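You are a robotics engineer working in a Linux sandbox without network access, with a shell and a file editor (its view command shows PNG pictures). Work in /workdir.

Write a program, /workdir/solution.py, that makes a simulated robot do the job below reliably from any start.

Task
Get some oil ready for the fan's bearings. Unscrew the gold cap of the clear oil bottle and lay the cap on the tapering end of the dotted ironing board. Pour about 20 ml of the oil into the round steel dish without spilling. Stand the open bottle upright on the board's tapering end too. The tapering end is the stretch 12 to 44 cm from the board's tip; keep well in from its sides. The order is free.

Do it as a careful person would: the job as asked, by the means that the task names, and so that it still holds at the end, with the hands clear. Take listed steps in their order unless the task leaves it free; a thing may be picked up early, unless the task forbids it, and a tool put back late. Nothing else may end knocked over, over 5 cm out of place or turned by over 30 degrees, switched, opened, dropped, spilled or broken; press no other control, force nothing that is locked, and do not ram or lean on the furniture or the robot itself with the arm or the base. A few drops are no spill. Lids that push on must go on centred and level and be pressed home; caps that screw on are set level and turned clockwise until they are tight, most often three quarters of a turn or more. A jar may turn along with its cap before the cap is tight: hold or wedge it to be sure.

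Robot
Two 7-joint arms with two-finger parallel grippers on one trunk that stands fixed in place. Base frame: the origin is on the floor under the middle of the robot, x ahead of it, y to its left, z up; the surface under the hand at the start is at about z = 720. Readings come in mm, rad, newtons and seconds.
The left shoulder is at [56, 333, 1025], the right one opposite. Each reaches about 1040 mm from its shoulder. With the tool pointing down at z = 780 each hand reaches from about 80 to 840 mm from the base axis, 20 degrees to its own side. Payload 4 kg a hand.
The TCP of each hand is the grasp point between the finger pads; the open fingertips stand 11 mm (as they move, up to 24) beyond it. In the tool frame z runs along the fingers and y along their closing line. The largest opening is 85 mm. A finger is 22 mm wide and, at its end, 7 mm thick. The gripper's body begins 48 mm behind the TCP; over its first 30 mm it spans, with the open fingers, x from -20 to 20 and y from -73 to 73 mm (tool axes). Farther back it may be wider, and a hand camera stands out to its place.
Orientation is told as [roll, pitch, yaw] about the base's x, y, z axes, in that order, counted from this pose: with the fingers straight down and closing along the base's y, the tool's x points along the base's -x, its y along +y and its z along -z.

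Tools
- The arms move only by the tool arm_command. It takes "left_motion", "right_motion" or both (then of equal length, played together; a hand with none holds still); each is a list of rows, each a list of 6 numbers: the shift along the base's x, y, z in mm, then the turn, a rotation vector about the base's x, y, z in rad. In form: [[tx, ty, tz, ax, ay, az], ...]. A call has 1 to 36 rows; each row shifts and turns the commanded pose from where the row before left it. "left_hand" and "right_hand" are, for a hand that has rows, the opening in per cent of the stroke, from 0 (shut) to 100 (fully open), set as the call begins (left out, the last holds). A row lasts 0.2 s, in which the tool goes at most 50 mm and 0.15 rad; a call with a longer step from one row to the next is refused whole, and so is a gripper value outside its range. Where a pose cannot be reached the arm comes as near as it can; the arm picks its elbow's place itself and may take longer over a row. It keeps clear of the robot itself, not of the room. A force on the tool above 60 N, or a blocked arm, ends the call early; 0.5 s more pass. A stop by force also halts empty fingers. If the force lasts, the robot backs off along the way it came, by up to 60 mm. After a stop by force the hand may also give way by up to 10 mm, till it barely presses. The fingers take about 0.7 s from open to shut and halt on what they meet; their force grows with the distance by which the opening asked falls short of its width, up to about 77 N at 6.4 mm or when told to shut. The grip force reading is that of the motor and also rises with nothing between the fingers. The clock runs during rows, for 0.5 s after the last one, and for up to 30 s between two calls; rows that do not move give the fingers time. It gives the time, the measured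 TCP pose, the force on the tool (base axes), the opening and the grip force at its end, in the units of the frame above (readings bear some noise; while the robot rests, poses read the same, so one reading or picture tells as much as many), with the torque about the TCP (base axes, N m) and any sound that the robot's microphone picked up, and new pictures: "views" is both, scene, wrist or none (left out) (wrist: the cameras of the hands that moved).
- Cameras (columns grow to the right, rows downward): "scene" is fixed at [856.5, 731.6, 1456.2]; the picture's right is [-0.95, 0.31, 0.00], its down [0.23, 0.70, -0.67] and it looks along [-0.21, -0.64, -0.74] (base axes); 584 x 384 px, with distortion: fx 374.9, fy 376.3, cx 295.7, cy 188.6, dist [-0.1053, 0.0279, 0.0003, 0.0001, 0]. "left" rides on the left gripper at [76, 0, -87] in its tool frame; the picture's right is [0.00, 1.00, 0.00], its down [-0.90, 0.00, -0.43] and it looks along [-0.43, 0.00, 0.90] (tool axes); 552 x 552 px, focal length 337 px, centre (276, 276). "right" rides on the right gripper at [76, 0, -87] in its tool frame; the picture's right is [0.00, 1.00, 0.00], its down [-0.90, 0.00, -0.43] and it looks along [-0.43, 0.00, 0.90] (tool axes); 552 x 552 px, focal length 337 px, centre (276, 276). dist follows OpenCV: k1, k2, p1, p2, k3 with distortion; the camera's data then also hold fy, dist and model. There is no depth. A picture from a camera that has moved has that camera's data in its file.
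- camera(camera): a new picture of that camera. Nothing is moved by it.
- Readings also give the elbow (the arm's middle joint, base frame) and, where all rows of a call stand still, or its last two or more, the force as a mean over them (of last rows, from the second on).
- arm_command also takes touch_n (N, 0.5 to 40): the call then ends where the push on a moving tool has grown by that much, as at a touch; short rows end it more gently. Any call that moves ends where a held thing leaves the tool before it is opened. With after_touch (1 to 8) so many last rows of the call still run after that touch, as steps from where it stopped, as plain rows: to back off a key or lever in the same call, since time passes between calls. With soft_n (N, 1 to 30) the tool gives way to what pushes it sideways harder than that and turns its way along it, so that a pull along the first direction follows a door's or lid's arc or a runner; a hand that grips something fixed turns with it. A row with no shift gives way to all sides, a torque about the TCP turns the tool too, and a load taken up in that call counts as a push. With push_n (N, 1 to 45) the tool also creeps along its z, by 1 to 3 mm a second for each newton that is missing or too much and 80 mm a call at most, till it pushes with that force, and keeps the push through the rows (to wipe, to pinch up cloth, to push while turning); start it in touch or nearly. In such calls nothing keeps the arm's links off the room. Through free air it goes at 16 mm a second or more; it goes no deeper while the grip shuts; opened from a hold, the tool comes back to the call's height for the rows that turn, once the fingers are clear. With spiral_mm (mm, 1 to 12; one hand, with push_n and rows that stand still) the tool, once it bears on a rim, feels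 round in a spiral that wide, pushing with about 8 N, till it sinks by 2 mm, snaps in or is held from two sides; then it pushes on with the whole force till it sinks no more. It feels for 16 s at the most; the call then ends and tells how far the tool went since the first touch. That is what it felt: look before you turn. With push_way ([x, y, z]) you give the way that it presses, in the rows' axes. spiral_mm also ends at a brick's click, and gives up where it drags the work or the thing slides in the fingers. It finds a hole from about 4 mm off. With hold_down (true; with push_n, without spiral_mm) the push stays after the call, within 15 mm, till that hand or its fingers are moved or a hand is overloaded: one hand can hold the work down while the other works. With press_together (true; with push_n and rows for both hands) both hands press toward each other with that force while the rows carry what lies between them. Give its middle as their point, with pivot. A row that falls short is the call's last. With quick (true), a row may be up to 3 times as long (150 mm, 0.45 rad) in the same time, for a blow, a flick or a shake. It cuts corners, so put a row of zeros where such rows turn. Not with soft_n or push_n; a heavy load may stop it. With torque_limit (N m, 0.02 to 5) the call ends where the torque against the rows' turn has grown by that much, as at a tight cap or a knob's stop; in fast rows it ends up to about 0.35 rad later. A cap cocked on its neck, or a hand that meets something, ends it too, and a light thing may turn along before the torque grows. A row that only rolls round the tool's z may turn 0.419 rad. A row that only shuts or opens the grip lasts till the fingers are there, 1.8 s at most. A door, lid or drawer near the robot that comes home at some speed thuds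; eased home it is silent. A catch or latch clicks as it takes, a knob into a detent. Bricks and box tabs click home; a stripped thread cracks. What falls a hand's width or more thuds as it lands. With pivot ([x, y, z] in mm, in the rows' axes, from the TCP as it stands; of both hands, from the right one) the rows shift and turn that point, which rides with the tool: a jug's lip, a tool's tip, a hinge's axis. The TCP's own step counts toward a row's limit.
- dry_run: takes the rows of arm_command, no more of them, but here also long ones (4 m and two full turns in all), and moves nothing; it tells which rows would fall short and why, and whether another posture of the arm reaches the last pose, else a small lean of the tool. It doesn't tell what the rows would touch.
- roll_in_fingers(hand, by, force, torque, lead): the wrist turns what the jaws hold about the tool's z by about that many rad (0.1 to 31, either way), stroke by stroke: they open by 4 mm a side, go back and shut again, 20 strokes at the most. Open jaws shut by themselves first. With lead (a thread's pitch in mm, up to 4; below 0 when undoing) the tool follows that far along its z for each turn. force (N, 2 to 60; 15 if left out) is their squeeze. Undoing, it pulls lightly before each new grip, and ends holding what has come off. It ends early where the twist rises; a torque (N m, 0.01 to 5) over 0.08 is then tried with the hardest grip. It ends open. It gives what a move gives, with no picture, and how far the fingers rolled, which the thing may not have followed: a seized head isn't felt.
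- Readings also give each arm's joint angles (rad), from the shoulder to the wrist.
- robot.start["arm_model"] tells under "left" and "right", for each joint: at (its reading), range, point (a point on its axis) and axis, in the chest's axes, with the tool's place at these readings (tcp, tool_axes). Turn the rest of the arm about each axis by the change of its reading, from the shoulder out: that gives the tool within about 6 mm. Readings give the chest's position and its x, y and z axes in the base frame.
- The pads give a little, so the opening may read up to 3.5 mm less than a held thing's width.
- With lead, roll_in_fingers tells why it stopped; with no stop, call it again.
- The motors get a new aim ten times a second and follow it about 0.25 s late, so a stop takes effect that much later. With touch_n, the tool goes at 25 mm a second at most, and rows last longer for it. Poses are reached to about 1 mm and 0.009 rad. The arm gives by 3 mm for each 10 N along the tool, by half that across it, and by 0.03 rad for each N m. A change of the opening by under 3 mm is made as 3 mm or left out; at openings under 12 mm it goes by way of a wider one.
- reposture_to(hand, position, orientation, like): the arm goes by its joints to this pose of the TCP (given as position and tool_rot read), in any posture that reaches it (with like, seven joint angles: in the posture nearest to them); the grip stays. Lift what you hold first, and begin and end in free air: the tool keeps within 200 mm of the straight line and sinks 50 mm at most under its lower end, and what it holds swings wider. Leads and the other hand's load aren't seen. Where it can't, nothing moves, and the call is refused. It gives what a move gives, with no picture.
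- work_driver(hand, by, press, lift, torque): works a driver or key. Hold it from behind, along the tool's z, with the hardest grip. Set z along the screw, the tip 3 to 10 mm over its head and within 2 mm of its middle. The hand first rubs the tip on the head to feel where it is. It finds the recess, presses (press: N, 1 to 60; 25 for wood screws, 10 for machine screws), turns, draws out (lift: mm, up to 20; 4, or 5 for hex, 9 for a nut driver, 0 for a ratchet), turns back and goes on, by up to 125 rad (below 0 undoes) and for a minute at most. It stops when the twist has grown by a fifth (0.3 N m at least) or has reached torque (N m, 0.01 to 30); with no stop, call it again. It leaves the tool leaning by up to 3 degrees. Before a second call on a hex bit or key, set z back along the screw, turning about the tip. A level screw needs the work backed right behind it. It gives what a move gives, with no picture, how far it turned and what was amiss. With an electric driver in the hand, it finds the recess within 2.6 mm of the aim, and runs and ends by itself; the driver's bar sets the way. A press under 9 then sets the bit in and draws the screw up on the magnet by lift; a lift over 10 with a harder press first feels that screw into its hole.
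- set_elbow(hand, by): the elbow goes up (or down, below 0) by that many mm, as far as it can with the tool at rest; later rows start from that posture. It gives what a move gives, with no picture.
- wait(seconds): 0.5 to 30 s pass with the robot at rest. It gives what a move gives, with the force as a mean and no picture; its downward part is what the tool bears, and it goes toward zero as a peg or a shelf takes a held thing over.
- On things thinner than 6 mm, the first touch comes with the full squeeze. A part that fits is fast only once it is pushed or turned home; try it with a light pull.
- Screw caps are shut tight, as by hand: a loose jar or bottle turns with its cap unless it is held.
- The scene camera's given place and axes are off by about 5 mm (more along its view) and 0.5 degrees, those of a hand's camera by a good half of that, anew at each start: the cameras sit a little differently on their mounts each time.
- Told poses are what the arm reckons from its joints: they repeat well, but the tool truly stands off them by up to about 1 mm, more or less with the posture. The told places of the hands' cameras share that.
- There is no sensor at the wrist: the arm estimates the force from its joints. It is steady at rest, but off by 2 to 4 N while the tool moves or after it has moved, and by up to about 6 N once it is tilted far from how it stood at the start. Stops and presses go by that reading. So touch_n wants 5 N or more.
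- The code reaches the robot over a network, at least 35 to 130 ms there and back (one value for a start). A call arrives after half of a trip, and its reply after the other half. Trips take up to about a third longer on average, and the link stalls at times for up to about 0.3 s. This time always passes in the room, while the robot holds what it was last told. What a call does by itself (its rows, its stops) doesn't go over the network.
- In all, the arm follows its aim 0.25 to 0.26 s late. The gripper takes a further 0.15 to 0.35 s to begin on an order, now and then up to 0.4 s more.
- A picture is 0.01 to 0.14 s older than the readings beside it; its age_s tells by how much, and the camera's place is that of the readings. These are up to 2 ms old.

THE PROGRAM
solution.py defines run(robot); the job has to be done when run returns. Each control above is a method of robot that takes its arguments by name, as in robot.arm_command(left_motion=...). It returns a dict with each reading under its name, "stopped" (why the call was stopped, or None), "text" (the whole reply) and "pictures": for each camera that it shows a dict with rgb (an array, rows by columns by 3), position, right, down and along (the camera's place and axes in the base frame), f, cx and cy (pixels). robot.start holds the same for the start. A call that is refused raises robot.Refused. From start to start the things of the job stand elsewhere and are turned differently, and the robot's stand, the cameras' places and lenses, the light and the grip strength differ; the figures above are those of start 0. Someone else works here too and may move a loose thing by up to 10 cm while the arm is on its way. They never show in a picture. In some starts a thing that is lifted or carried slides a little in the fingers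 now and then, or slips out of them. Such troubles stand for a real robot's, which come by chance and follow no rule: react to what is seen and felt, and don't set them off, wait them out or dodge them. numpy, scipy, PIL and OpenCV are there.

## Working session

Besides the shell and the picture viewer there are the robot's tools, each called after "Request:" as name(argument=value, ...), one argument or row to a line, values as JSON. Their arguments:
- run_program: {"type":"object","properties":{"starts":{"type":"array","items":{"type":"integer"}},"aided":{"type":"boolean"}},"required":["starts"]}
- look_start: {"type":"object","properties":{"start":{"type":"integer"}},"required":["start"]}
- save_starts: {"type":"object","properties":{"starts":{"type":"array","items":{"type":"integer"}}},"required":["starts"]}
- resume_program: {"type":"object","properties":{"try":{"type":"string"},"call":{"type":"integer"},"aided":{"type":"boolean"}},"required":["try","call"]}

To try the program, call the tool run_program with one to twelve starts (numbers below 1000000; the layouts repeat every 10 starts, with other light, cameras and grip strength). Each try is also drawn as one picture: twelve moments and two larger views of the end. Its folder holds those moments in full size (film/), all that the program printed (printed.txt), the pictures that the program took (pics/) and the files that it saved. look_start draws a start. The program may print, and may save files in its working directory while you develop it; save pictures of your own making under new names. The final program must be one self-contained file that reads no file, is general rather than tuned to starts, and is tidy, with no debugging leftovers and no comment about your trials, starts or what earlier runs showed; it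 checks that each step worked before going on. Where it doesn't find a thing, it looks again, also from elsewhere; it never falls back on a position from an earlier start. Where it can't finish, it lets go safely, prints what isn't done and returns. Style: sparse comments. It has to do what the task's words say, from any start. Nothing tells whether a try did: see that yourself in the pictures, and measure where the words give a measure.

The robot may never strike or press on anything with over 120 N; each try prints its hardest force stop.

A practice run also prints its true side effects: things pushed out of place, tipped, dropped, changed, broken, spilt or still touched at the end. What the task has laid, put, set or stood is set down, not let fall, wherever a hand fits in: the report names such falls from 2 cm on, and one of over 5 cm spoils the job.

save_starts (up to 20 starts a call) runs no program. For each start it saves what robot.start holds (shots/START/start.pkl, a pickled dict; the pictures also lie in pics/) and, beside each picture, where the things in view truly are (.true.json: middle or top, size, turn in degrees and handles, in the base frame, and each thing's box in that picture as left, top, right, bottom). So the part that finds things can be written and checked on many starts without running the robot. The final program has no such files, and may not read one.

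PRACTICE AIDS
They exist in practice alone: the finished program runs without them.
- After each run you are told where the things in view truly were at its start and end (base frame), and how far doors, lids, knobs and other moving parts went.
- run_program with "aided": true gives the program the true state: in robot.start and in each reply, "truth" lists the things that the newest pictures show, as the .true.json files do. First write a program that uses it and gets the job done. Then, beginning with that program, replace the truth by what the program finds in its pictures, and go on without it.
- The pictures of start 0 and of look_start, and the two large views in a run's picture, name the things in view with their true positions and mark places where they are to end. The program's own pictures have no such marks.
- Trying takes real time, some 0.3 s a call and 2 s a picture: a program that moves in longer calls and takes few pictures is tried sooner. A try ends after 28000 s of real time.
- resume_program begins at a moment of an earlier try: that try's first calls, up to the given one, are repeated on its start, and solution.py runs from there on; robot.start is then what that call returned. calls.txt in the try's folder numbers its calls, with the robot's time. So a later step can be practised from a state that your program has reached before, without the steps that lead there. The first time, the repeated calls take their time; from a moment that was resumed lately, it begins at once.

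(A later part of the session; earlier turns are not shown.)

View /workdir/dev/sc0.png

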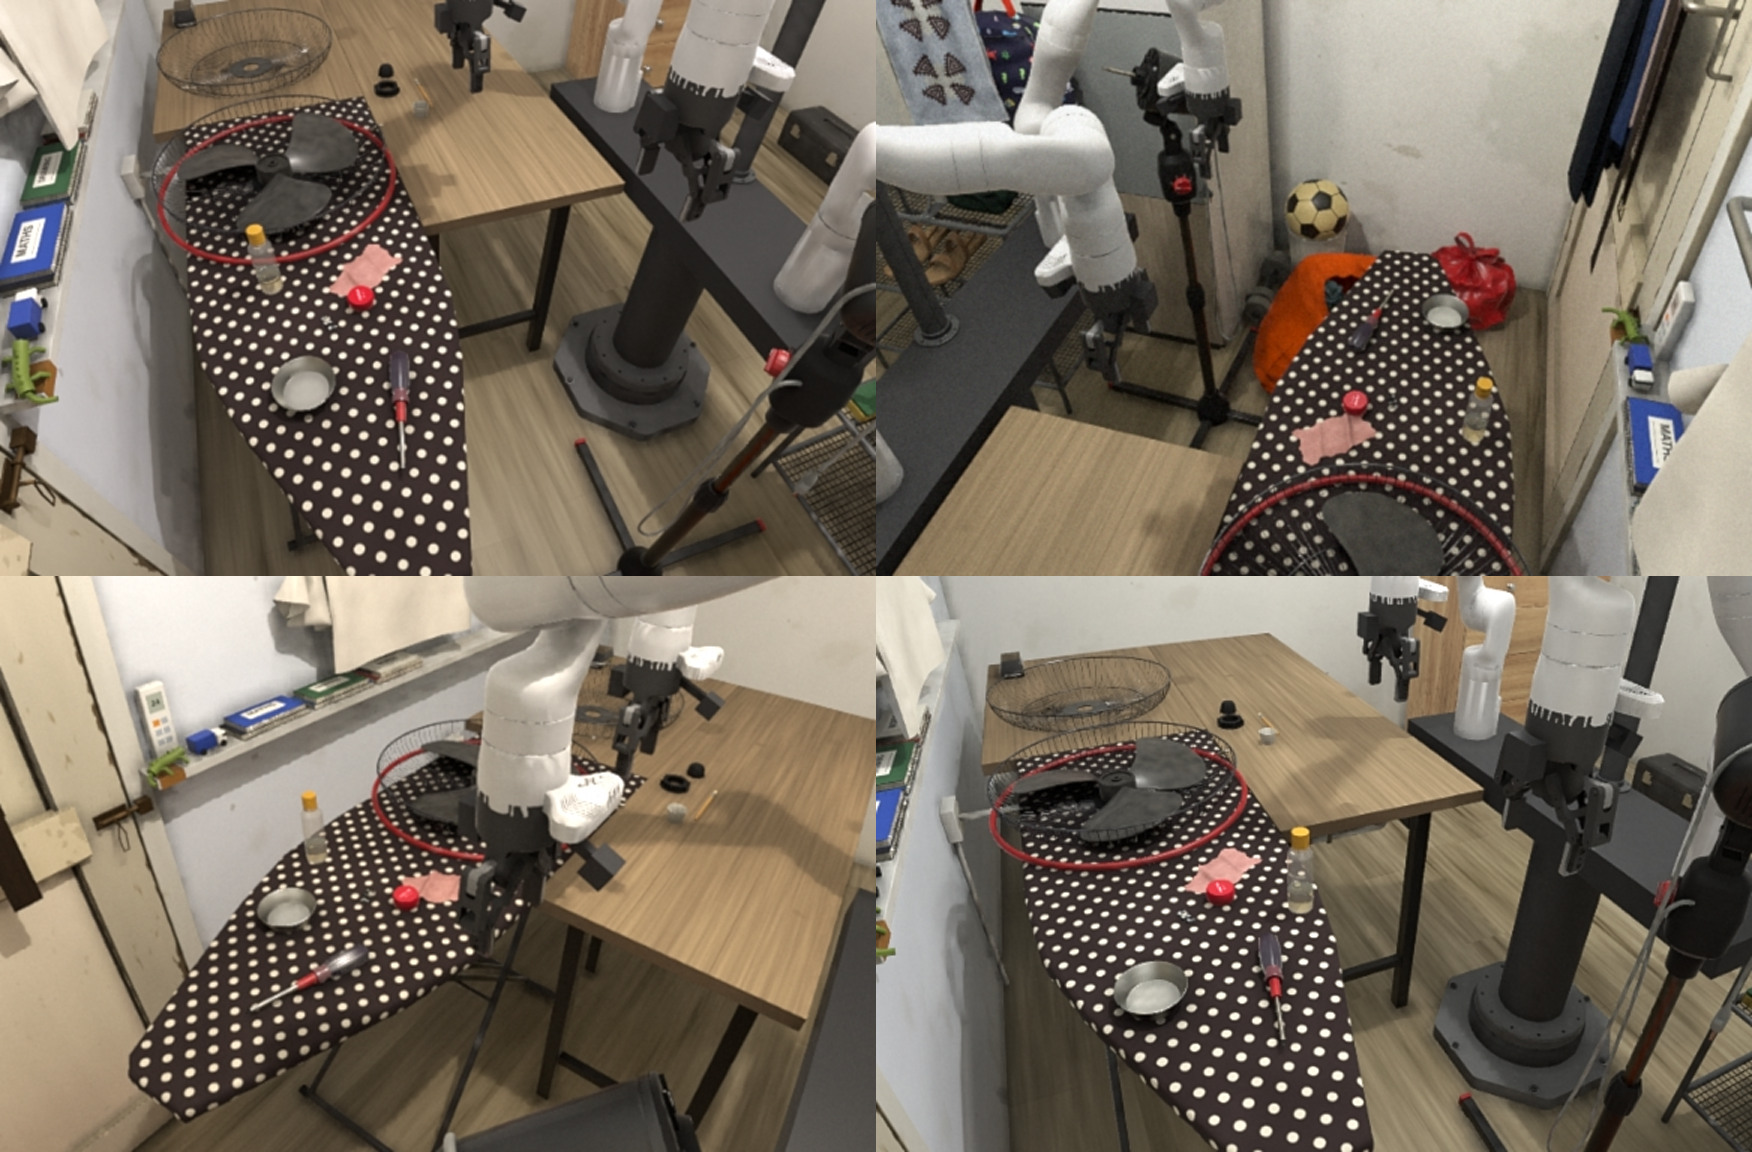

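View /workdir/dev/sc1.png

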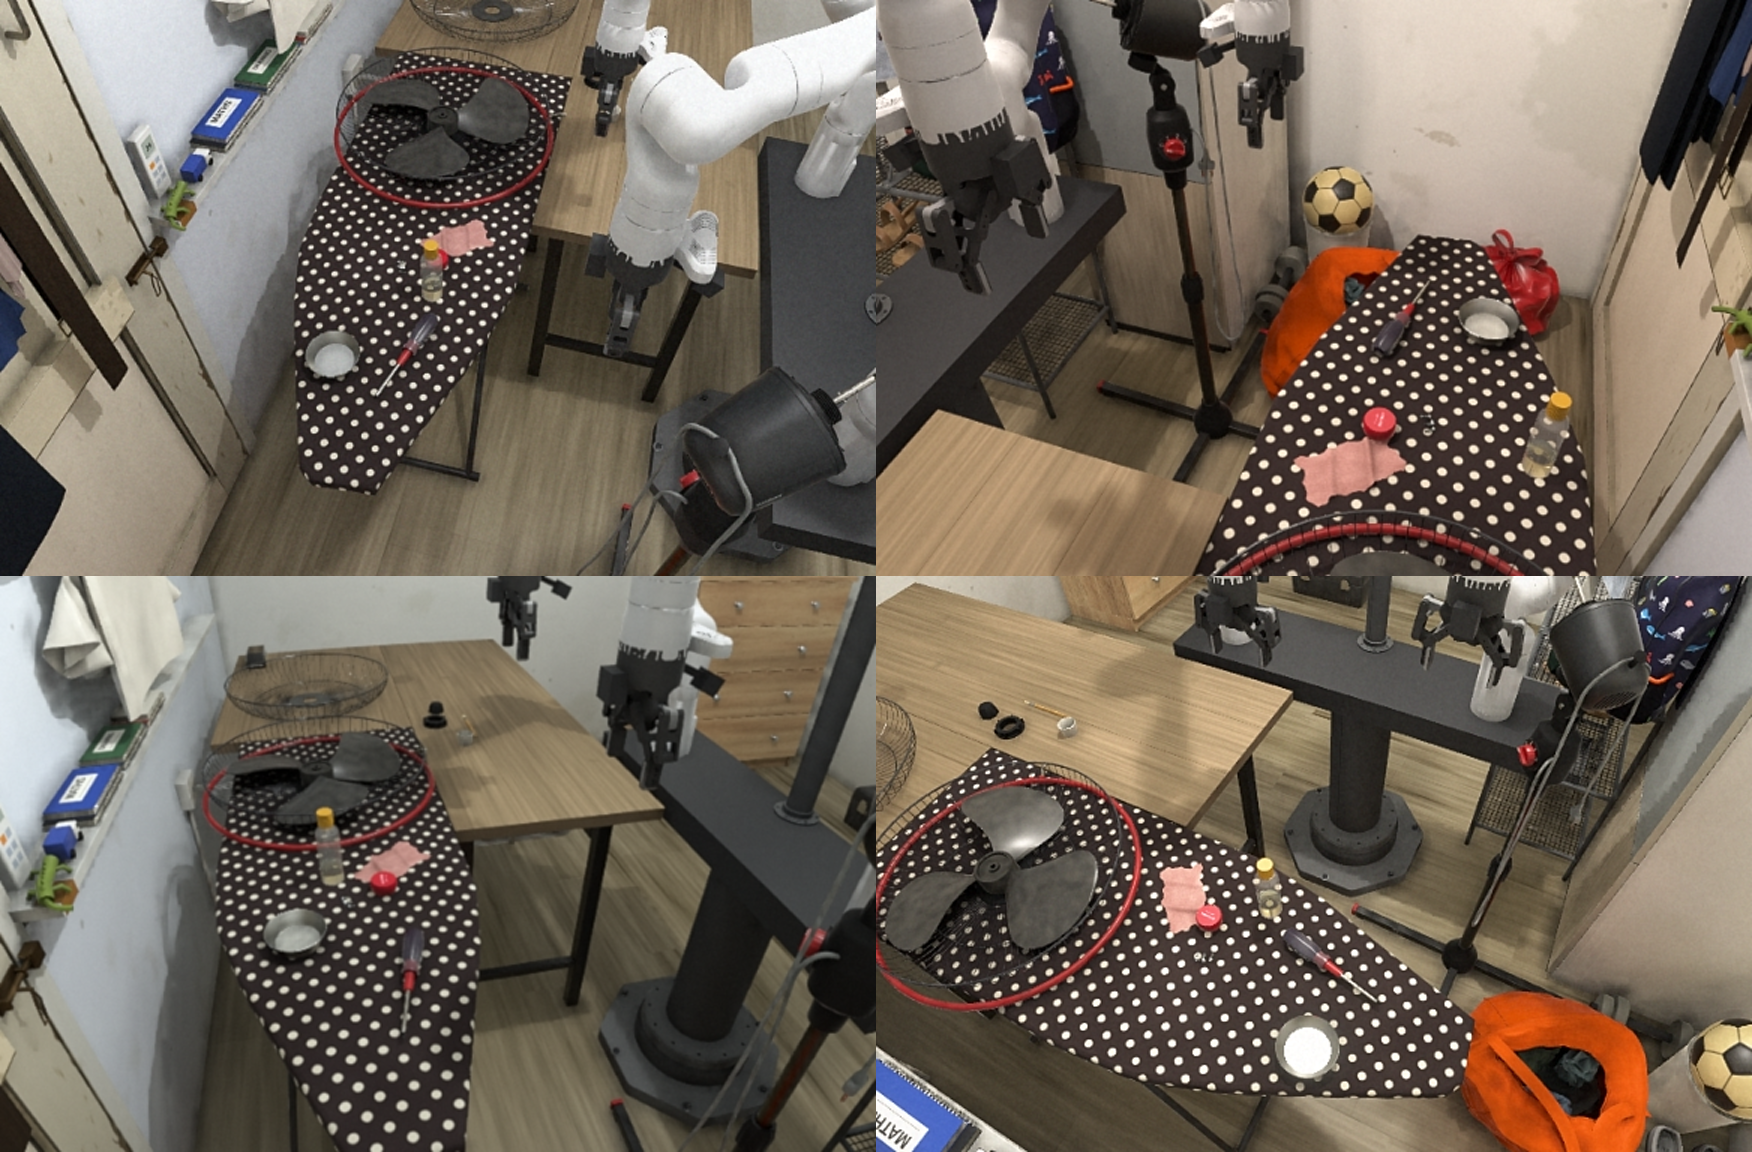

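View /workdir/dev/sc2.png

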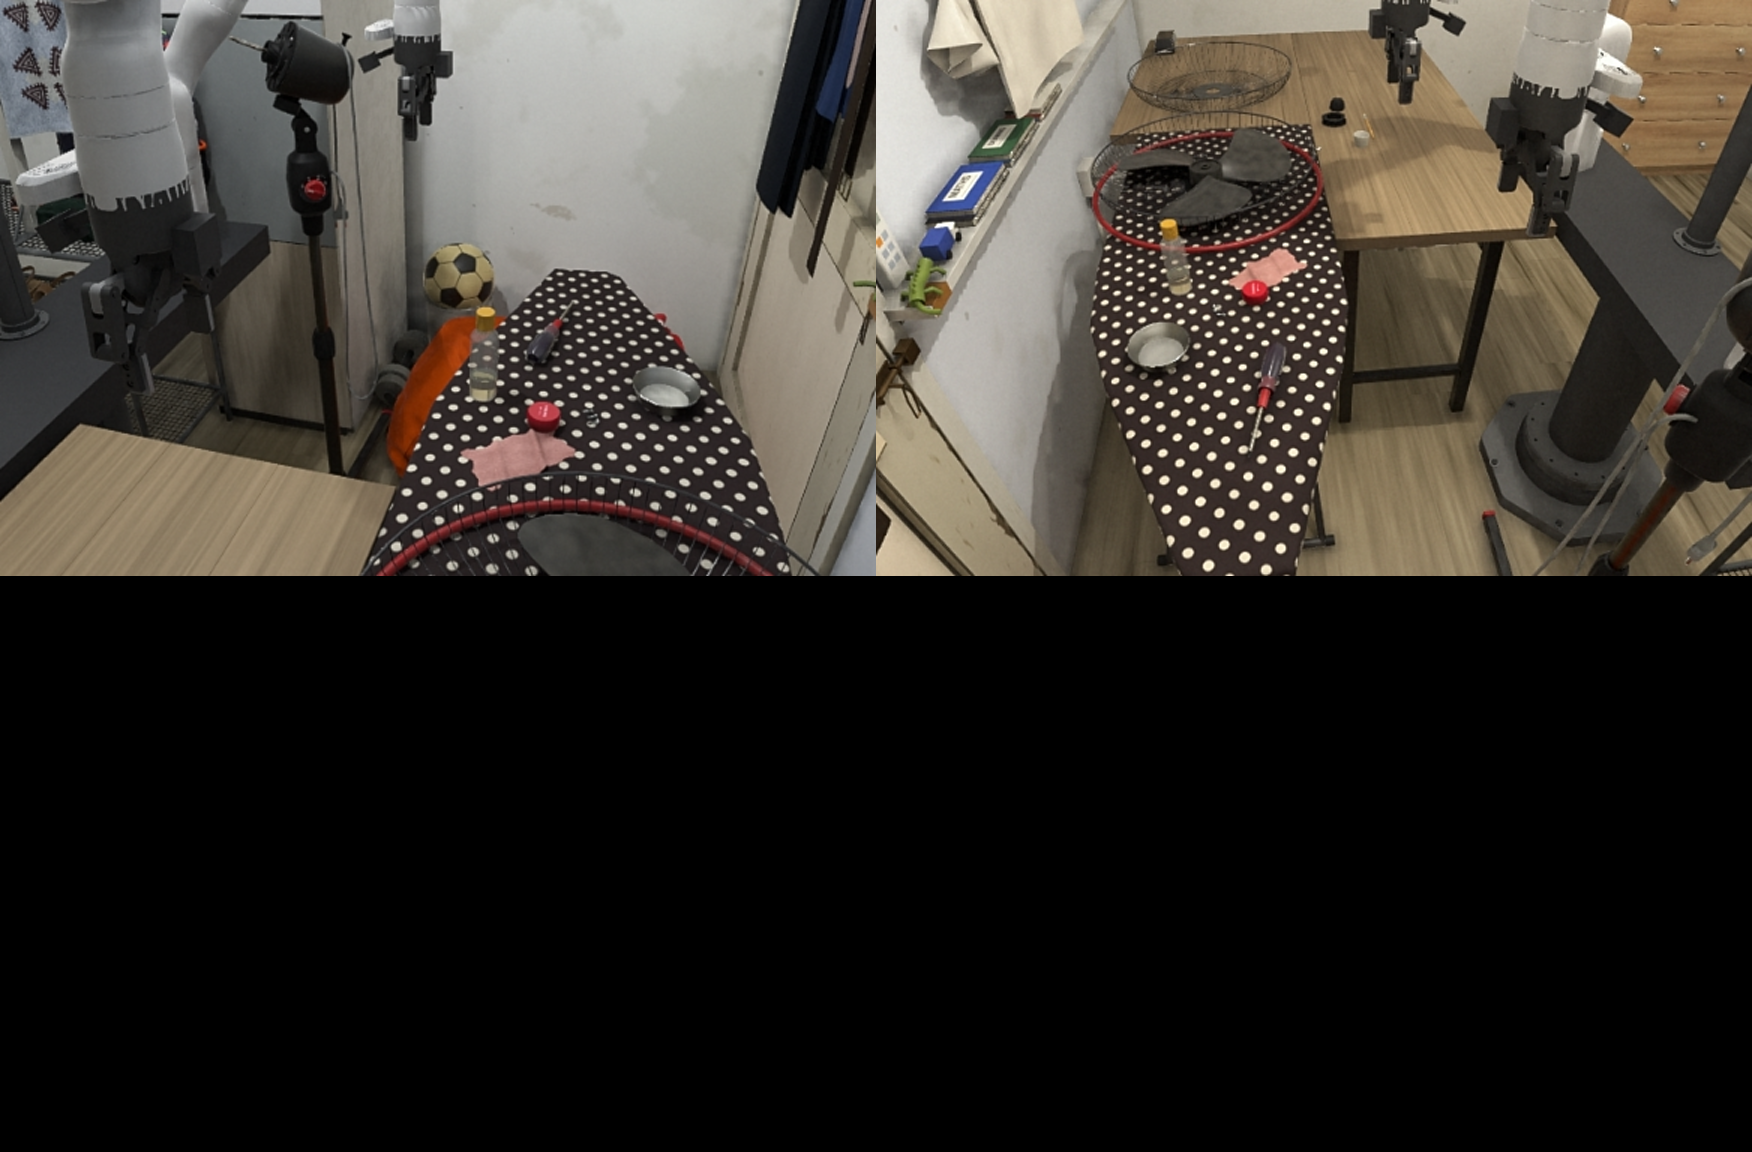

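```bash
cd /workdir; python3 -c "
import pickle,json,numpy as np
for s in list(range(18))+[19]:
    d=pickle.load(open(f'shots/{s}/start.pkl','rb'))
    T={}
    for c in ['scene','left','right']:
        for t in json.load(open(f'shots/{s}/pics/000_{c}.true.json'))['things']: T[t['name']]=t
    print(s,d['left_position'],d['right_position'],d['chest position'],d['pictures']['scene']['position'])
    for n in ['oil bottle','oil bottle cap','ironing board nose','steel parts dish','grease tin','pink rag','small oil cup','fan motor']:
        t=T.get(n)
        if t: print('    ',n,t.get('centre',t.get('top')),t.get('size'),t.get('yaw'))
    print('    ',[n for n in T])
"
```

```text
0 [440.2, 318.6, 1050.4] [530.2, -118.6, 991.5] [0.0, 0.1, 1024.7] [ 856.5  731.6 1456.2]
     oil bottle [932.0, 9.0, 786.0] [39.0, 39.0, 133.0] 148.0
     oil bottle cap [932.0, 9.0, 844.0] [25.0, 25.0, 24.0] 148.0
     ironing board nose [845.0, 290.0, 720.0] [340.0, 200.0] -90.0
     steel parts dish [908.0, 239.0, 733.0] [94.0, 92.0, 25.0] -128.0
     grease tin [790.0, 95.0, 730.0] [43.0, 43.0, 19.0] -90.0
     pink rag [769.0, 26.0, 722.0] None None
     small oil cup [520.0, -450.0, 734.0] [40.0, 39.0, 28.0] -90.0
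     fan motor [303.0, 541.0, 1073.0] None None
     ['oil bottle', 'ironing board nose', 'steel parts dish', 'fan motor', 'tilt neck', 'motor cover', 'speed dial', 'fan column', 'fan cord', 'pink rag', 'rim ring clip', 'grease tin lid', 'small oil cup', 'grease tin', 'fan plug', 'oil bottle cap']
1 [467.7, 277.2, 1048.0] [512.3, -181.0, 1031.7] [-0.1, 0.2, 1024.7] [ 922.  -738.3 1727.1]
     oil bottle [1001.0, 38.0, 786.0] [39.0, 39.0, 133.0] 32.0
     ironing board nose [845.0, 240.0, 720.0] [340.0, 200.0] -90.0
     steel parts dish [918.0, 313.0, 733.0] [94.0, 92.0, 25.0] -96.0
     pink rag [769.0, -24.0, 722.0] None None
     small oil cup [520.0, -500.0, 734.0] [40.0, 39.0, 28.0] -90.0
     fan motor [303.0, 491.0, 1073.0] None None
     ['oil bottle', 'ironing board nose', 'steel parts dish', 'fan motor', 'tilt neck', 'motor cover', 'speed dial', 'motor shaft', 'fan cord', 'fan column', 'pink rag', 'fan plug', 'rim ring clip', 'small oil cup', 'cross-head screwdriver']
2 [492.1, 229.8, 986.5] [521.5, -152.5, 1000.7] [-0.2, -0.0, 1024.9] [ 280.8  614.8 1376.7]
     oil bottle [1003.0, 49.0, 786.0] [39.0, 39.0, 133.0] 160.0
     ironing board nose [845.0, 240.0, 720.0] [340.0, 200.0] -90.0
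     steel parts dish [919.0, 191.0, 733.0] [94.0, 92.0, 25.0] -22.0
     grease tin [790.0, 45.0, 730.0] [43.0, 43.0, 19.0] -90.0
     pink rag [769.0, -24.0, 722.0] None None
     small oil cup [520.0, -500.0, 734.0] [40.0, 39.0, 28.0] -90.0
     fan motor [303.0, 491.0, 1073.0] None None
     ['oil bottle', 'ironing board nose', 'steel parts dish', 'fan motor', 'motor cover', 'swing knob', 'cross-head screwdriver', 'fan cord', 'fan column', 'pink rag', 'grease tin lid', 'grease tin', 'rim ring clip', 'small oil cup']
3 [540.7, 422.3, 988.6] [454.8, -64.1, 985.9] [0.1, -0.1, 1024.8] [ 964.3  827.5 1321. ]
     oil bottle [682.0, 112.0, 786.0] [39.0, 39.0, 133.0] 139.0
     oil bottle cap [682.0, 112.0, 844.0] [25.0, 25.0, 24.0] 139.0
     ironing board nose [845.0, 240.0, 720.0] [340.0, 200.0] -90.0
     steel parts dish [932.0, 220.0, 733.0] [94.0, 92.0, 25.0] 115.0
     grease tin [790.0, 45.0, 730.0] [43.0, 43.0, 19.0] -90.0
     pink rag [769.0, -24.0, 722.0] None None
     fan motor [303.0, 491.0, 1073.0] None None
     ['oil bottle', 'ironing board nose', 'steel parts dish', 'speed dial', 'fan motor', 'tilt neck', 'fan cord', 'motor cover', 'oil bottle cap', 'fan column', 'fan plug', 'cross-head screwdriver', 'pink rag', 'grease tin lid', 'grease tin']
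4 [465.7, 402.9, 1066.6] [534.3, -99.2, 986.3] [0.1, 0.0, 1024.8] [ 528.4  951.2 1761.2]
     oil bottle [777.0, 168.0, 786.0] [39.0, 39.0, 133.0] -129.0
     oil bottle cap [777.0, 168.0, 844.0] [25.0, 25.0, 24.0] -129.0
     ironing board nose [845.0, 290.0, 720.0] [340.0, 200.0] -90.0
     steel parts dish [900.0, 355.0, 733.0] [94.0, 92.0, 25.0] 76.0
     grease tin [790.0, 95.0, 730.0] [43.0, 43.0, 19.0] -90.0
     pink rag [769.0, 26.0, 722.0] None None
     fan motor [303.0, 541.0, 1073.0] None None
     ['oil bottle', 'ironing board nose', 'steel parts dish', 'fan motor', 'swing knob', 'motor cover', 'motor shaft', 'speed dial', 'fan cord', 'fan column', 'pink rag', 'oil bottle cap', 'grease tin lid', 'fan plug', 'grease tin', 'rim ring clip']
5 [541.4, 316.4, 1000.5] [442.0, -127.0, 1071.6] [-0.1, -0.0, 1024.9] [ 867.4 -524.1 1460.1]
     oil bottle [1001.0, 44.0, 786.0] [39.0, 39.0, 133.0] -96.0
     ironing board nose [845.0, 240.0, 720.0] [340.0, 200.0] -90.0
     steel parts dish [909.0, 286.0, 733.0] [94.0, 92.0, 25.0] -18.0
     fan motor [303.0, 491.0, 1073.0] None None
     ['oil bottle', 'ironing board nose', 'steel parts dish', 'speed dial', 'fan motor', 'swing knob', 'tilt neck', 'motor cover', 'motor shaft', 'fan cord', 'cross-head screwdriver', 'fan column', 'fan plug']
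6 [488.8, 236.6, 1017.1] [500.6, -211.8, 1037.6] [0.0, 0.1, 1024.8] [ 852.   836.3 1340.5]
     oil bottle [873.0, 1.0, 786.0] [39.0, 39.0, 133.0] -17.0
     ironing board nose [845.0, 240.0, 720.0] [340.0, 200.0] -90.0
     steel parts dish [935.0, 146.0, 733.0] [94.0, 92.0, 25.0] 113.0
     small oil cup [520.0, -500.0, 734.0] [40.0, 39.0, 28.0] -90.0
     fan motor [303.0, 491.0, 1073.0] None None
     ['oil bottle', 'ironing board nose', 'steel parts dish', 'speed dial', 'tilt neck', 'fan motor', 'fan cord', 'fan column', 'cross-head screwdriver', 'small oil cup', 'rim ring clip']
7 [449.4, 306.4, 1088.7] [456.4, -53.3, 1013.9] [0.2, 0.1, 1024.9] [1131.3  412.7 1561.3]
     oil bottle [723.0, 127.0, 786.0] [39.0, 39.0, 133.0] 50.0
     oil bottle cap [723.0, 127.0, 844.0] [25.0, 25.0, 24.0] 50.0
     ironing board nose [845.0, 240.0, 720.0] [340.0, 200.0] -90.0
     steel parts dish [914.0, 293.0, 733.0] [94.0, 92.0, 25.0] 122.0
     grease tin [790.0, 45.0, 730.0] [43.0, 43.0, 19.0] -90.0
     pink rag [769.0, -24.0, 722.0] None None
     fan motor [303.0, 491.0, 1073.0] None None
     ['oil bottle', 'ironing board nose', 'steel parts dish', 'fan motor', 'swing knob', 'motor cover', 'tilt neck', 'motor shaft', 'speed dial', 'oil bottle cap', 'fan column', 'fan cord', 'pink rag', 'fan plug', 'grease tin lid', 'grease tin']
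8 [525.5, 341.8, 1010.3] [498.4, -335.5, 1008.9] [-0.1, -0.0, 1024.8] [ 830.9 -750.6 1332.1]
     oil bottle [699.0, 40.0, 786.0] [39.0, 39.0, 133.0] 131.0
     oil bottle cap [699.0, 40.0, 844.0] [25.0, 25.0, 24.0] 131.0
     ironing board nose [845.0, 190.0, 720.0] [340.0, 200.0] -90.0
     steel parts dish [951.0, 87.0, 733.0] [94.0, 92.0, 25.0] 28.0
     small oil cup [520.0, -550.0, 734.0] [40.0, 39.0, 28.0] -90.0
     fan motor [302.0, 441.0, 1073.0] None None
     ['oil bottle', 'ironing board nose', 'steel parts dish', 'swing knob', 'fan motor', 'speed dial', 'tilt neck', 'motor cover', 'motor shaft', 'fan cord', 'fan column', 'small oil cup', 'rim ring clip', 'fan plug', 'oil bottle cap', 'cross-head screwdriver']
9 [473.6, 267.6, 1026.3] [529.3, -123.4, 1013.7] [0.1, 0.1, 1024.8] [ 756.2  797.4 1372.7]
     oil bottle [919.0, 6.0, 786.0] [39.0, 39.0, 133.0] -13.0
     oil bottle cap [919.0, 6.0, 844.0] [25.0, 25.0, 24.0] -13.0
     ironing board nose [845.0, 240.0, 720.0] [340.0, 200.0] -90.0
     steel parts dish [938.0, 161.0, 733.0] [94.0, 92.0, 25.0] -138.0
     grease tin [790.0, 45.0, 730.0] [43.0, 43.0, 19.0] -90.0
     pink rag [769.0, -24.0, 722.0] None None
     fan motor [303.0, 491.0, 1073.0] None None
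     ['oil bottle', 'ironing board nose', 'steel parts dish', 'speed dial', 'fan motor', 'tilt neck', 'fan cord', 'fan column', 'pink rag', 'grease tin lid', 'cross-head screwdriver', 'grease tin', 'fan plug', 'oil bottle cap']
10 [467.6, 276.9, 1018.1] [520.4, -154.3, 1025.0] [-0.1, -0.0, 1024.8] [1105.8  612.2 1485.3]
     oil bottle [932.0, 9.0, 786.0] [39.0, 39.0, 133.0] 148.0
     ironing board nose [845.0, 290.0, 720.0] [340.0, 200.0] -90.0
     steel parts dish [908.0, 239.0, 733.0] [94.0, 92.0, 25.0] -128.0
     pink rag [769.0, 26.0, 722.0] None None
     small oil cup [520.0, -450.0, 734.0] [40.0, 39.0, 28.0] -90.0
     fan motor [303.0, 541.0, 1073.0] None None
     ['oil bottle', 'ironing board nose', 'steel parts dish', 'speed dial', 'tilt neck', 'fan motor', 'motor cover', 'motor shaft', 'fan cord', 'fan column', 'rim ring clip', 'small oil cup', 'cross-head screwdriver', 'pink rag']
11 [447.4, 308.4, 1083.9] [525.6, -136.9, 1025.8] [0.1, 0.0, 1024.7] [ 788.8 -525.8 1402.3]
     oil bottle [1001.0, 38.0, 786.0] [39.0, 39.0, 133.0] 32.0
     ironing board nose [845.0, 240.0, 720.0] [340.0, 200.0] -90.0
     steel parts dish [918.0, 313.0, 733.0] [94.0, 92.0, 25.0] -96.0
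     grease tin [790.0, 45.0, 730.0] [43.0, 43.0, 19.0] -90.0
     pink rag [769.0, -24.0, 722.0] None None
     fan motor [303.0, 491.0, 1073.0] None None
     ['oil bottle', 'ironing board nose', 'steel parts dish', 'fan motor', 'motor cover', 'tilt neck', 'motor shaft', 'speed dial', 'fan column', 'fan cord', 'pink rag', 'grease tin lid', 'fan plug', 'grease tin']
12 [484.0, 247.3, 1054.6] [506.4, -197.3, 1045.8] [0.0, -0.1, 1024.8] [1152.5  734.9 1348. ]
     oil bottle [1003.0, 49.0, 786.0] [39.0, 39.0, 133.0] 160.0
     ironing board nose [845.0, 240.0, 720.0] [340.0, 200.0] -90.0
     steel parts dish [919.0, 191.0, 733.0] [94.0, 92.0, 25.0] -22.0
     small oil cup [520.0, -500.0, 734.0] [40.0, 39.0, 28.0] -90.0
     fan motor [303.0, 491.0, 1073.0] None None
     ['oil bottle', 'ironing board nose', 'steel parts dish', 'fan motor', 'tilt neck', 'motor cover', 'speed dial', 'fan cord', 'fan column', 'cross-head screwdriver', 'small oil cup', 'rim ring clip']
13 [500.1, 327.4, 998.1] [522.9, -148.2, 1018.8] [0.1, -0.0, 1024.9] [ 975.6 -480.4 1360.7]
     oil bottle [682.0, 112.0, 786.0] [39.0, 39.0, 133.0] 139.0
     oil bottle cap [682.0, 112.0, 844.0] [25.0, 25.0, 24.0] 139.0
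     ironing board nose [845.0, 240.0, 720.0] [340.0, 200.0] -90.0
     steel parts dish [932.0, 220.0, 733.0] [94.0, 92.0, 25.0] 115.0
     grease tin [790.0, 45.0, 730.0] [43.0, 43.0, 19.0] -90.0
     pink rag [769.0, -24.0, 722.0] None None
     fan motor [303.0, 491.0, 1073.0] None None
     ['oil bottle', 'ironing board nose', 'steel parts dish', 'speed dial', 'fan motor', 'tilt neck', 'motor cover', 'oil bottle cap', 'fan cord', 'fan column', 'fan plug', 'cross-head screwdriver', 'pink rag', 'grease tin lid', 'grease tin', 'rim ring clip']
14 [489.8, 442.4, 1069.3] [530.6, -118.3, 1007.9] [0.2, 0.0, 1024.7] [1011.7 -384.4 1468.1]
     oil bottle [777.0, 168.0, 786.0] [39.0, 39.0, 133.0] -129.0
     oil bottle cap [777.0, 168.0, 844.0] [25.0, 25.0, 24.0] -129.0
     ironing board nose [845.0, 290.0, 720.0] [340.0, 200.0] -90.0
     steel parts dish [900.0, 355.0, 733.0] [94.0, 92.0, 25.0] 76.0
     grease tin [790.0, 95.0, 730.0] [43.0, 43.0, 19.0] -90.0
     pink rag [769.0, 26.0, 722.0] None None
     fan motor [303.0, 541.0, 1073.0] None None
     ['oil bottle', 'ironing board nose', 'steel parts dish', 'fan motor', 'tilt neck', 'motor cover', 'motor shaft', 'speed dial', 'fan cord', 'fan column', 'pink rag', 'fan plug', 'oil bottle cap', 'rim ring clip', 'grease tin lid', 'grease tin']
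15 [472.6, 268.1, 1014.4] [517.7, -165.5, 1025.5] [0.1, 0.0, 1024.8] [1060.4  666.  1458.2]
     oil bottle [1001.0, 44.0, 786.0] [39.0, 39.0, 133.0] -96.0
     ironing board nose [845.0, 240.0, 720.0] [340.0, 200.0] -90.0
     steel parts dish [909.0, 286.0, 733.0] [94.0, 92.0, 25.0] -18.0
     pink rag [769.0, -24.0, 722.0] None None
     small oil cup [520.0, -500.0, 734.0] [40.0, 39.0, 28.0] -90.0
     fan motor [303.0, 491.0, 1073.0] None None
     ['oil bottle', 'ironing board nose', 'steel parts dish', 'speed dial', 'tilt neck', 'fan motor', 'motor cover', 'fan cord', 'fan column', 'cross-head screwdriver', 'pink rag', 'fan plug', 'rim ring clip', 'small oil cup', 'grease tin lid']
16 [421.8, 183.6, 1073.8] [521.9, -149.2, 1003.3] [0.0, -0.0, 1024.7] [ 711.4  644.2 1517.8]
     oil bottle [873.0, 1.0, 786.0] [39.0, 39.0, 133.0] -17.0
     oil bottle cap [873.0, 1.0, 844.0] [25.0, 25.0, 24.0] -17.0
     ironing board nose [845.0, 240.0, 720.0] [340.0, 200.0] -90.0
     steel parts dish [935.0, 146.0, 733.0] [94.0, 92.0, 25.0] 113.0
     grease tin [790.0, 45.0, 730.0] [43.0, 43.0, 19.0] -90.0
     pink rag [769.0, -24.0, 722.0] None None
     small oil cup [520.0, -500.0, 734.0] [40.0, 39.0, 28.0] -90.0
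     fan motor [303.0, 491.0, 1073.0] None None
     ['oil bottle', 'ironing board nose', 'steel parts dish', 'motor cover', 'fan motor', 'speed dial', 'swing knob', 'pink rag', 'oil bottle cap', 'grease tin lid', 'grease tin', 'rim ring clip', 'fan column', 'small oil cup']
17 [510.0, 430.4, 991.0] [447.3, -106.7, 1050.1] [-0.1, 0.1, 1024.9] [1141.6  698.3 1409.9]
     oil bottle [723.0, 127.0, 786.0] [39.0, 39.0, 133.0] 50.0
     oil bottle cap [723.0, 127.0, 844.0] [25.0, 25.0, 24.0] 50.0
     ironing board nose [845.0, 240.0, 720.0] [340.0, 200.0] -90.0
     steel parts dish [914.0, 293.0, 733.0] [94.0, 92.0, 25.0] 122.0
     fan motor [303.0, 491.0, 1073.0] None None
     ['oil bottle', 'ironing board nose', 'steel parts dish', 'swing knob', 'fan motor', 'speed dial', 'tilt neck', 'motor cover', 'fan cord', 'motor shaft', 'fan column', 'fan plug', 'oil bottle cap', 'cross-head screwdriver']
19 [462.8, 285.8, 1064.7] [517.3, -167.7, 1038.3] [0.2, 0.0, 1024.9] [ 529.   576.8 1573. ]
     oil bottle [919.0, 6.0, 786.0] [39.0, 39.0, 133.0] -13.0
     ironing board nose [845.0, 240.0, 720.0] [340.0, 200.0] -90.0
     steel parts dish [938.0, 161.0, 733.0] [94.0, 92.0, 25.0] -138.0
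     pink rag [769.0, -24.0, 722.0] None None
     ['oil bottle', 'ironing board nose', 'steel parts dish', 'speed dial', 'fan cord', 'fan column', 'pink rag', 'fan plug', 'rim ring clip']
```

```bash
cd /workdir; python3 -c "
import pickle,json,numpy as np,cv2
for s in [8,1]:
    T={}
    for c in ['scene','left','right']:
        for t in json.load(open(f'shots/{s}/pics/000_{c}.true.json'))['things']: T[t['name']]=t
    for n,t in T.items():
        if any(k in n for k in ['motor','knob','screw','neck','cord']): print(s,{k:v for k,v in t.items() if k!='box'})
ims=[]
for s in list(range(18)):
    d=pickle.load(open(f'shots/{s}/start.pkl','rb'))
    im=d['pictures']['scene']['rgb']
    b=[t for t in json.load(open(f'shots/{s}/pics/000_scene.true.json'))['things'] if t['name']=='oil bottle'][0]['box']
    cx,cy=(b[0]+b[2])//2,(b[1]+b[3])//2
    im=np.pad(im,((50,50),(50,50),(0,0)))
    ims.append(cv2.resize(im[cy+50-40:cy+50+40,cx+50-22:cx+50+22],None,fx=4.5,fy=4.5,interpolation=cv2.INTER_CUBIC))
cv2.imwrite('dev/b.png',np.vstack([np.hstack(ims[:9]),np.hstack(ims[9:])])[...,::-1])
"
```

```text
8 {'name': 'swing knob', 'centre': [351.0, 480.0, 1118.0], 'handles': [[354.0, 482.0, 1125.0]], 'moves': 'slides', 'axis': [-0.34, -0.25, -0.91], 'now': 0.0, 'shut_open': [0.0, 9.0]}
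8 {'name': 'fan motor', 'centre': [302.0, 441.0, 1073.0], 'handles': [[302.0, 441.0, 1073.0]], 'moves': 'turns', 'axis': [0.34, 0.25, 0.91], 'pivot': [287.0, 429.0, 1083.0], 'now': 2.2, 'shut_open': [-42.0, 42.0]}
8 {'name': 'tilt neck', 'centre': [271.0, 417.0, 995.0], 'handles': [[260.0, 409.0, 1012.0]], 'moves': 'turns', 'axis': [-0.6, 0.8, 0.0], 'pivot': [283.0, 426.0, 969.0], 'now': 25.0, 'shut_open': [0.0, 25.0]}
8 {'name': 'motor cover', 'centre': [248.0, 398.0, 1106.0], 'size': [126.0, 126.0, 32.0], 'yaw': -51.0, 'tilt': 65, 'foot_top_z': [1040.0, 1171.0]}
8 {'name': 'motor shaft', 'centre': [227.0, 380.0, 1119.0], 'handles': [[211.0, 367.0, 1128.0]], 'moves': 'turns', 'axis': [0.7, 0.57, -0.42], 'pivot': [260.0, 407.0, 1099.0], 'now': -9.3, 'shut_open': [0.0, 360.0]}
8 {'name': 'fan cord', 'centre': [356.0, 445.0, 748.0], 'corners': [[404.0, 420.0, 459.0], [307.0, 517.0, 998.0], [304.0, 515.0, 830.0], [357.0, 416.0, 847.0]], 'top_z': 1111.0}
8 {'name': 'cross-head screwdriver', 'centre': [782.0, 221.0, 733.0], 'size': [192.0, 26.0, 30.0], 'yaw': 76.0, 'tilt': 30, 'foot_top_z': [714.0, 752.0]}
1 {'name': 'fan motor', 'centre': [303.0, 491.0, 1073.0], 'handles': [[303.0, 491.0, 1074.0]], 'moves': 'turns', 'axis': [0.34, 0.25, 0.91], 'pivot': [287.0, 479.0, 1083.0], 'now': -0.0, 'shut_open': [-42.0, 42.0]}
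1 {'name': 'tilt neck', 'centre': [271.0, 467.0, 996.0], 'handles': [[260.0, 459.0, 1012.0]], 'moves': 'turns', 'axis': [-0.6, 0.8, 0.0], 'pivot': [283.0, 476.0, 969.0], 'now': 25.0, 'shut_open': [0.0, 25.0]}
1 {'name': 'motor cover', 'centre': [247.0, 449.0, 1106.0], 'size': [126.0, 126.0, 32.0], 'yaw': -53.0, 'tilt': 65, 'foot_top_z': [1042.0, 1170.0]}
1 {'name': 'motor shaft', 'centre': [225.0, 432.0, 1119.0], 'handles': [[208.0, 420.0, 1129.0]], 'moves': 'turns', 'axis': [0.73, 0.54, -0.42], 'pivot': [259.0, 458.0, 1099.0], 'now': -0.0, 'shut_open': [0.0, 360.0]}
1 {'name': 'fan cord', 'centre': [357.0, 492.0, 749.0], 'corners': [[406.0, 466.0, 454.0], [309.0, 565.0, 1004.0], [306.0, 562.0, 830.0], [403.0, 465.0, 421.0]], 'top_z': 1112.0}
1 {'name': 'cross-head screwdriver', 'centre': [782.0, 271.0, 733.0], 'size': [192.0, 26.0, 30.0], 'yaw': 76.0, 'tilt': 30, 'foot_top_z': [714.0, 752.0]}
```

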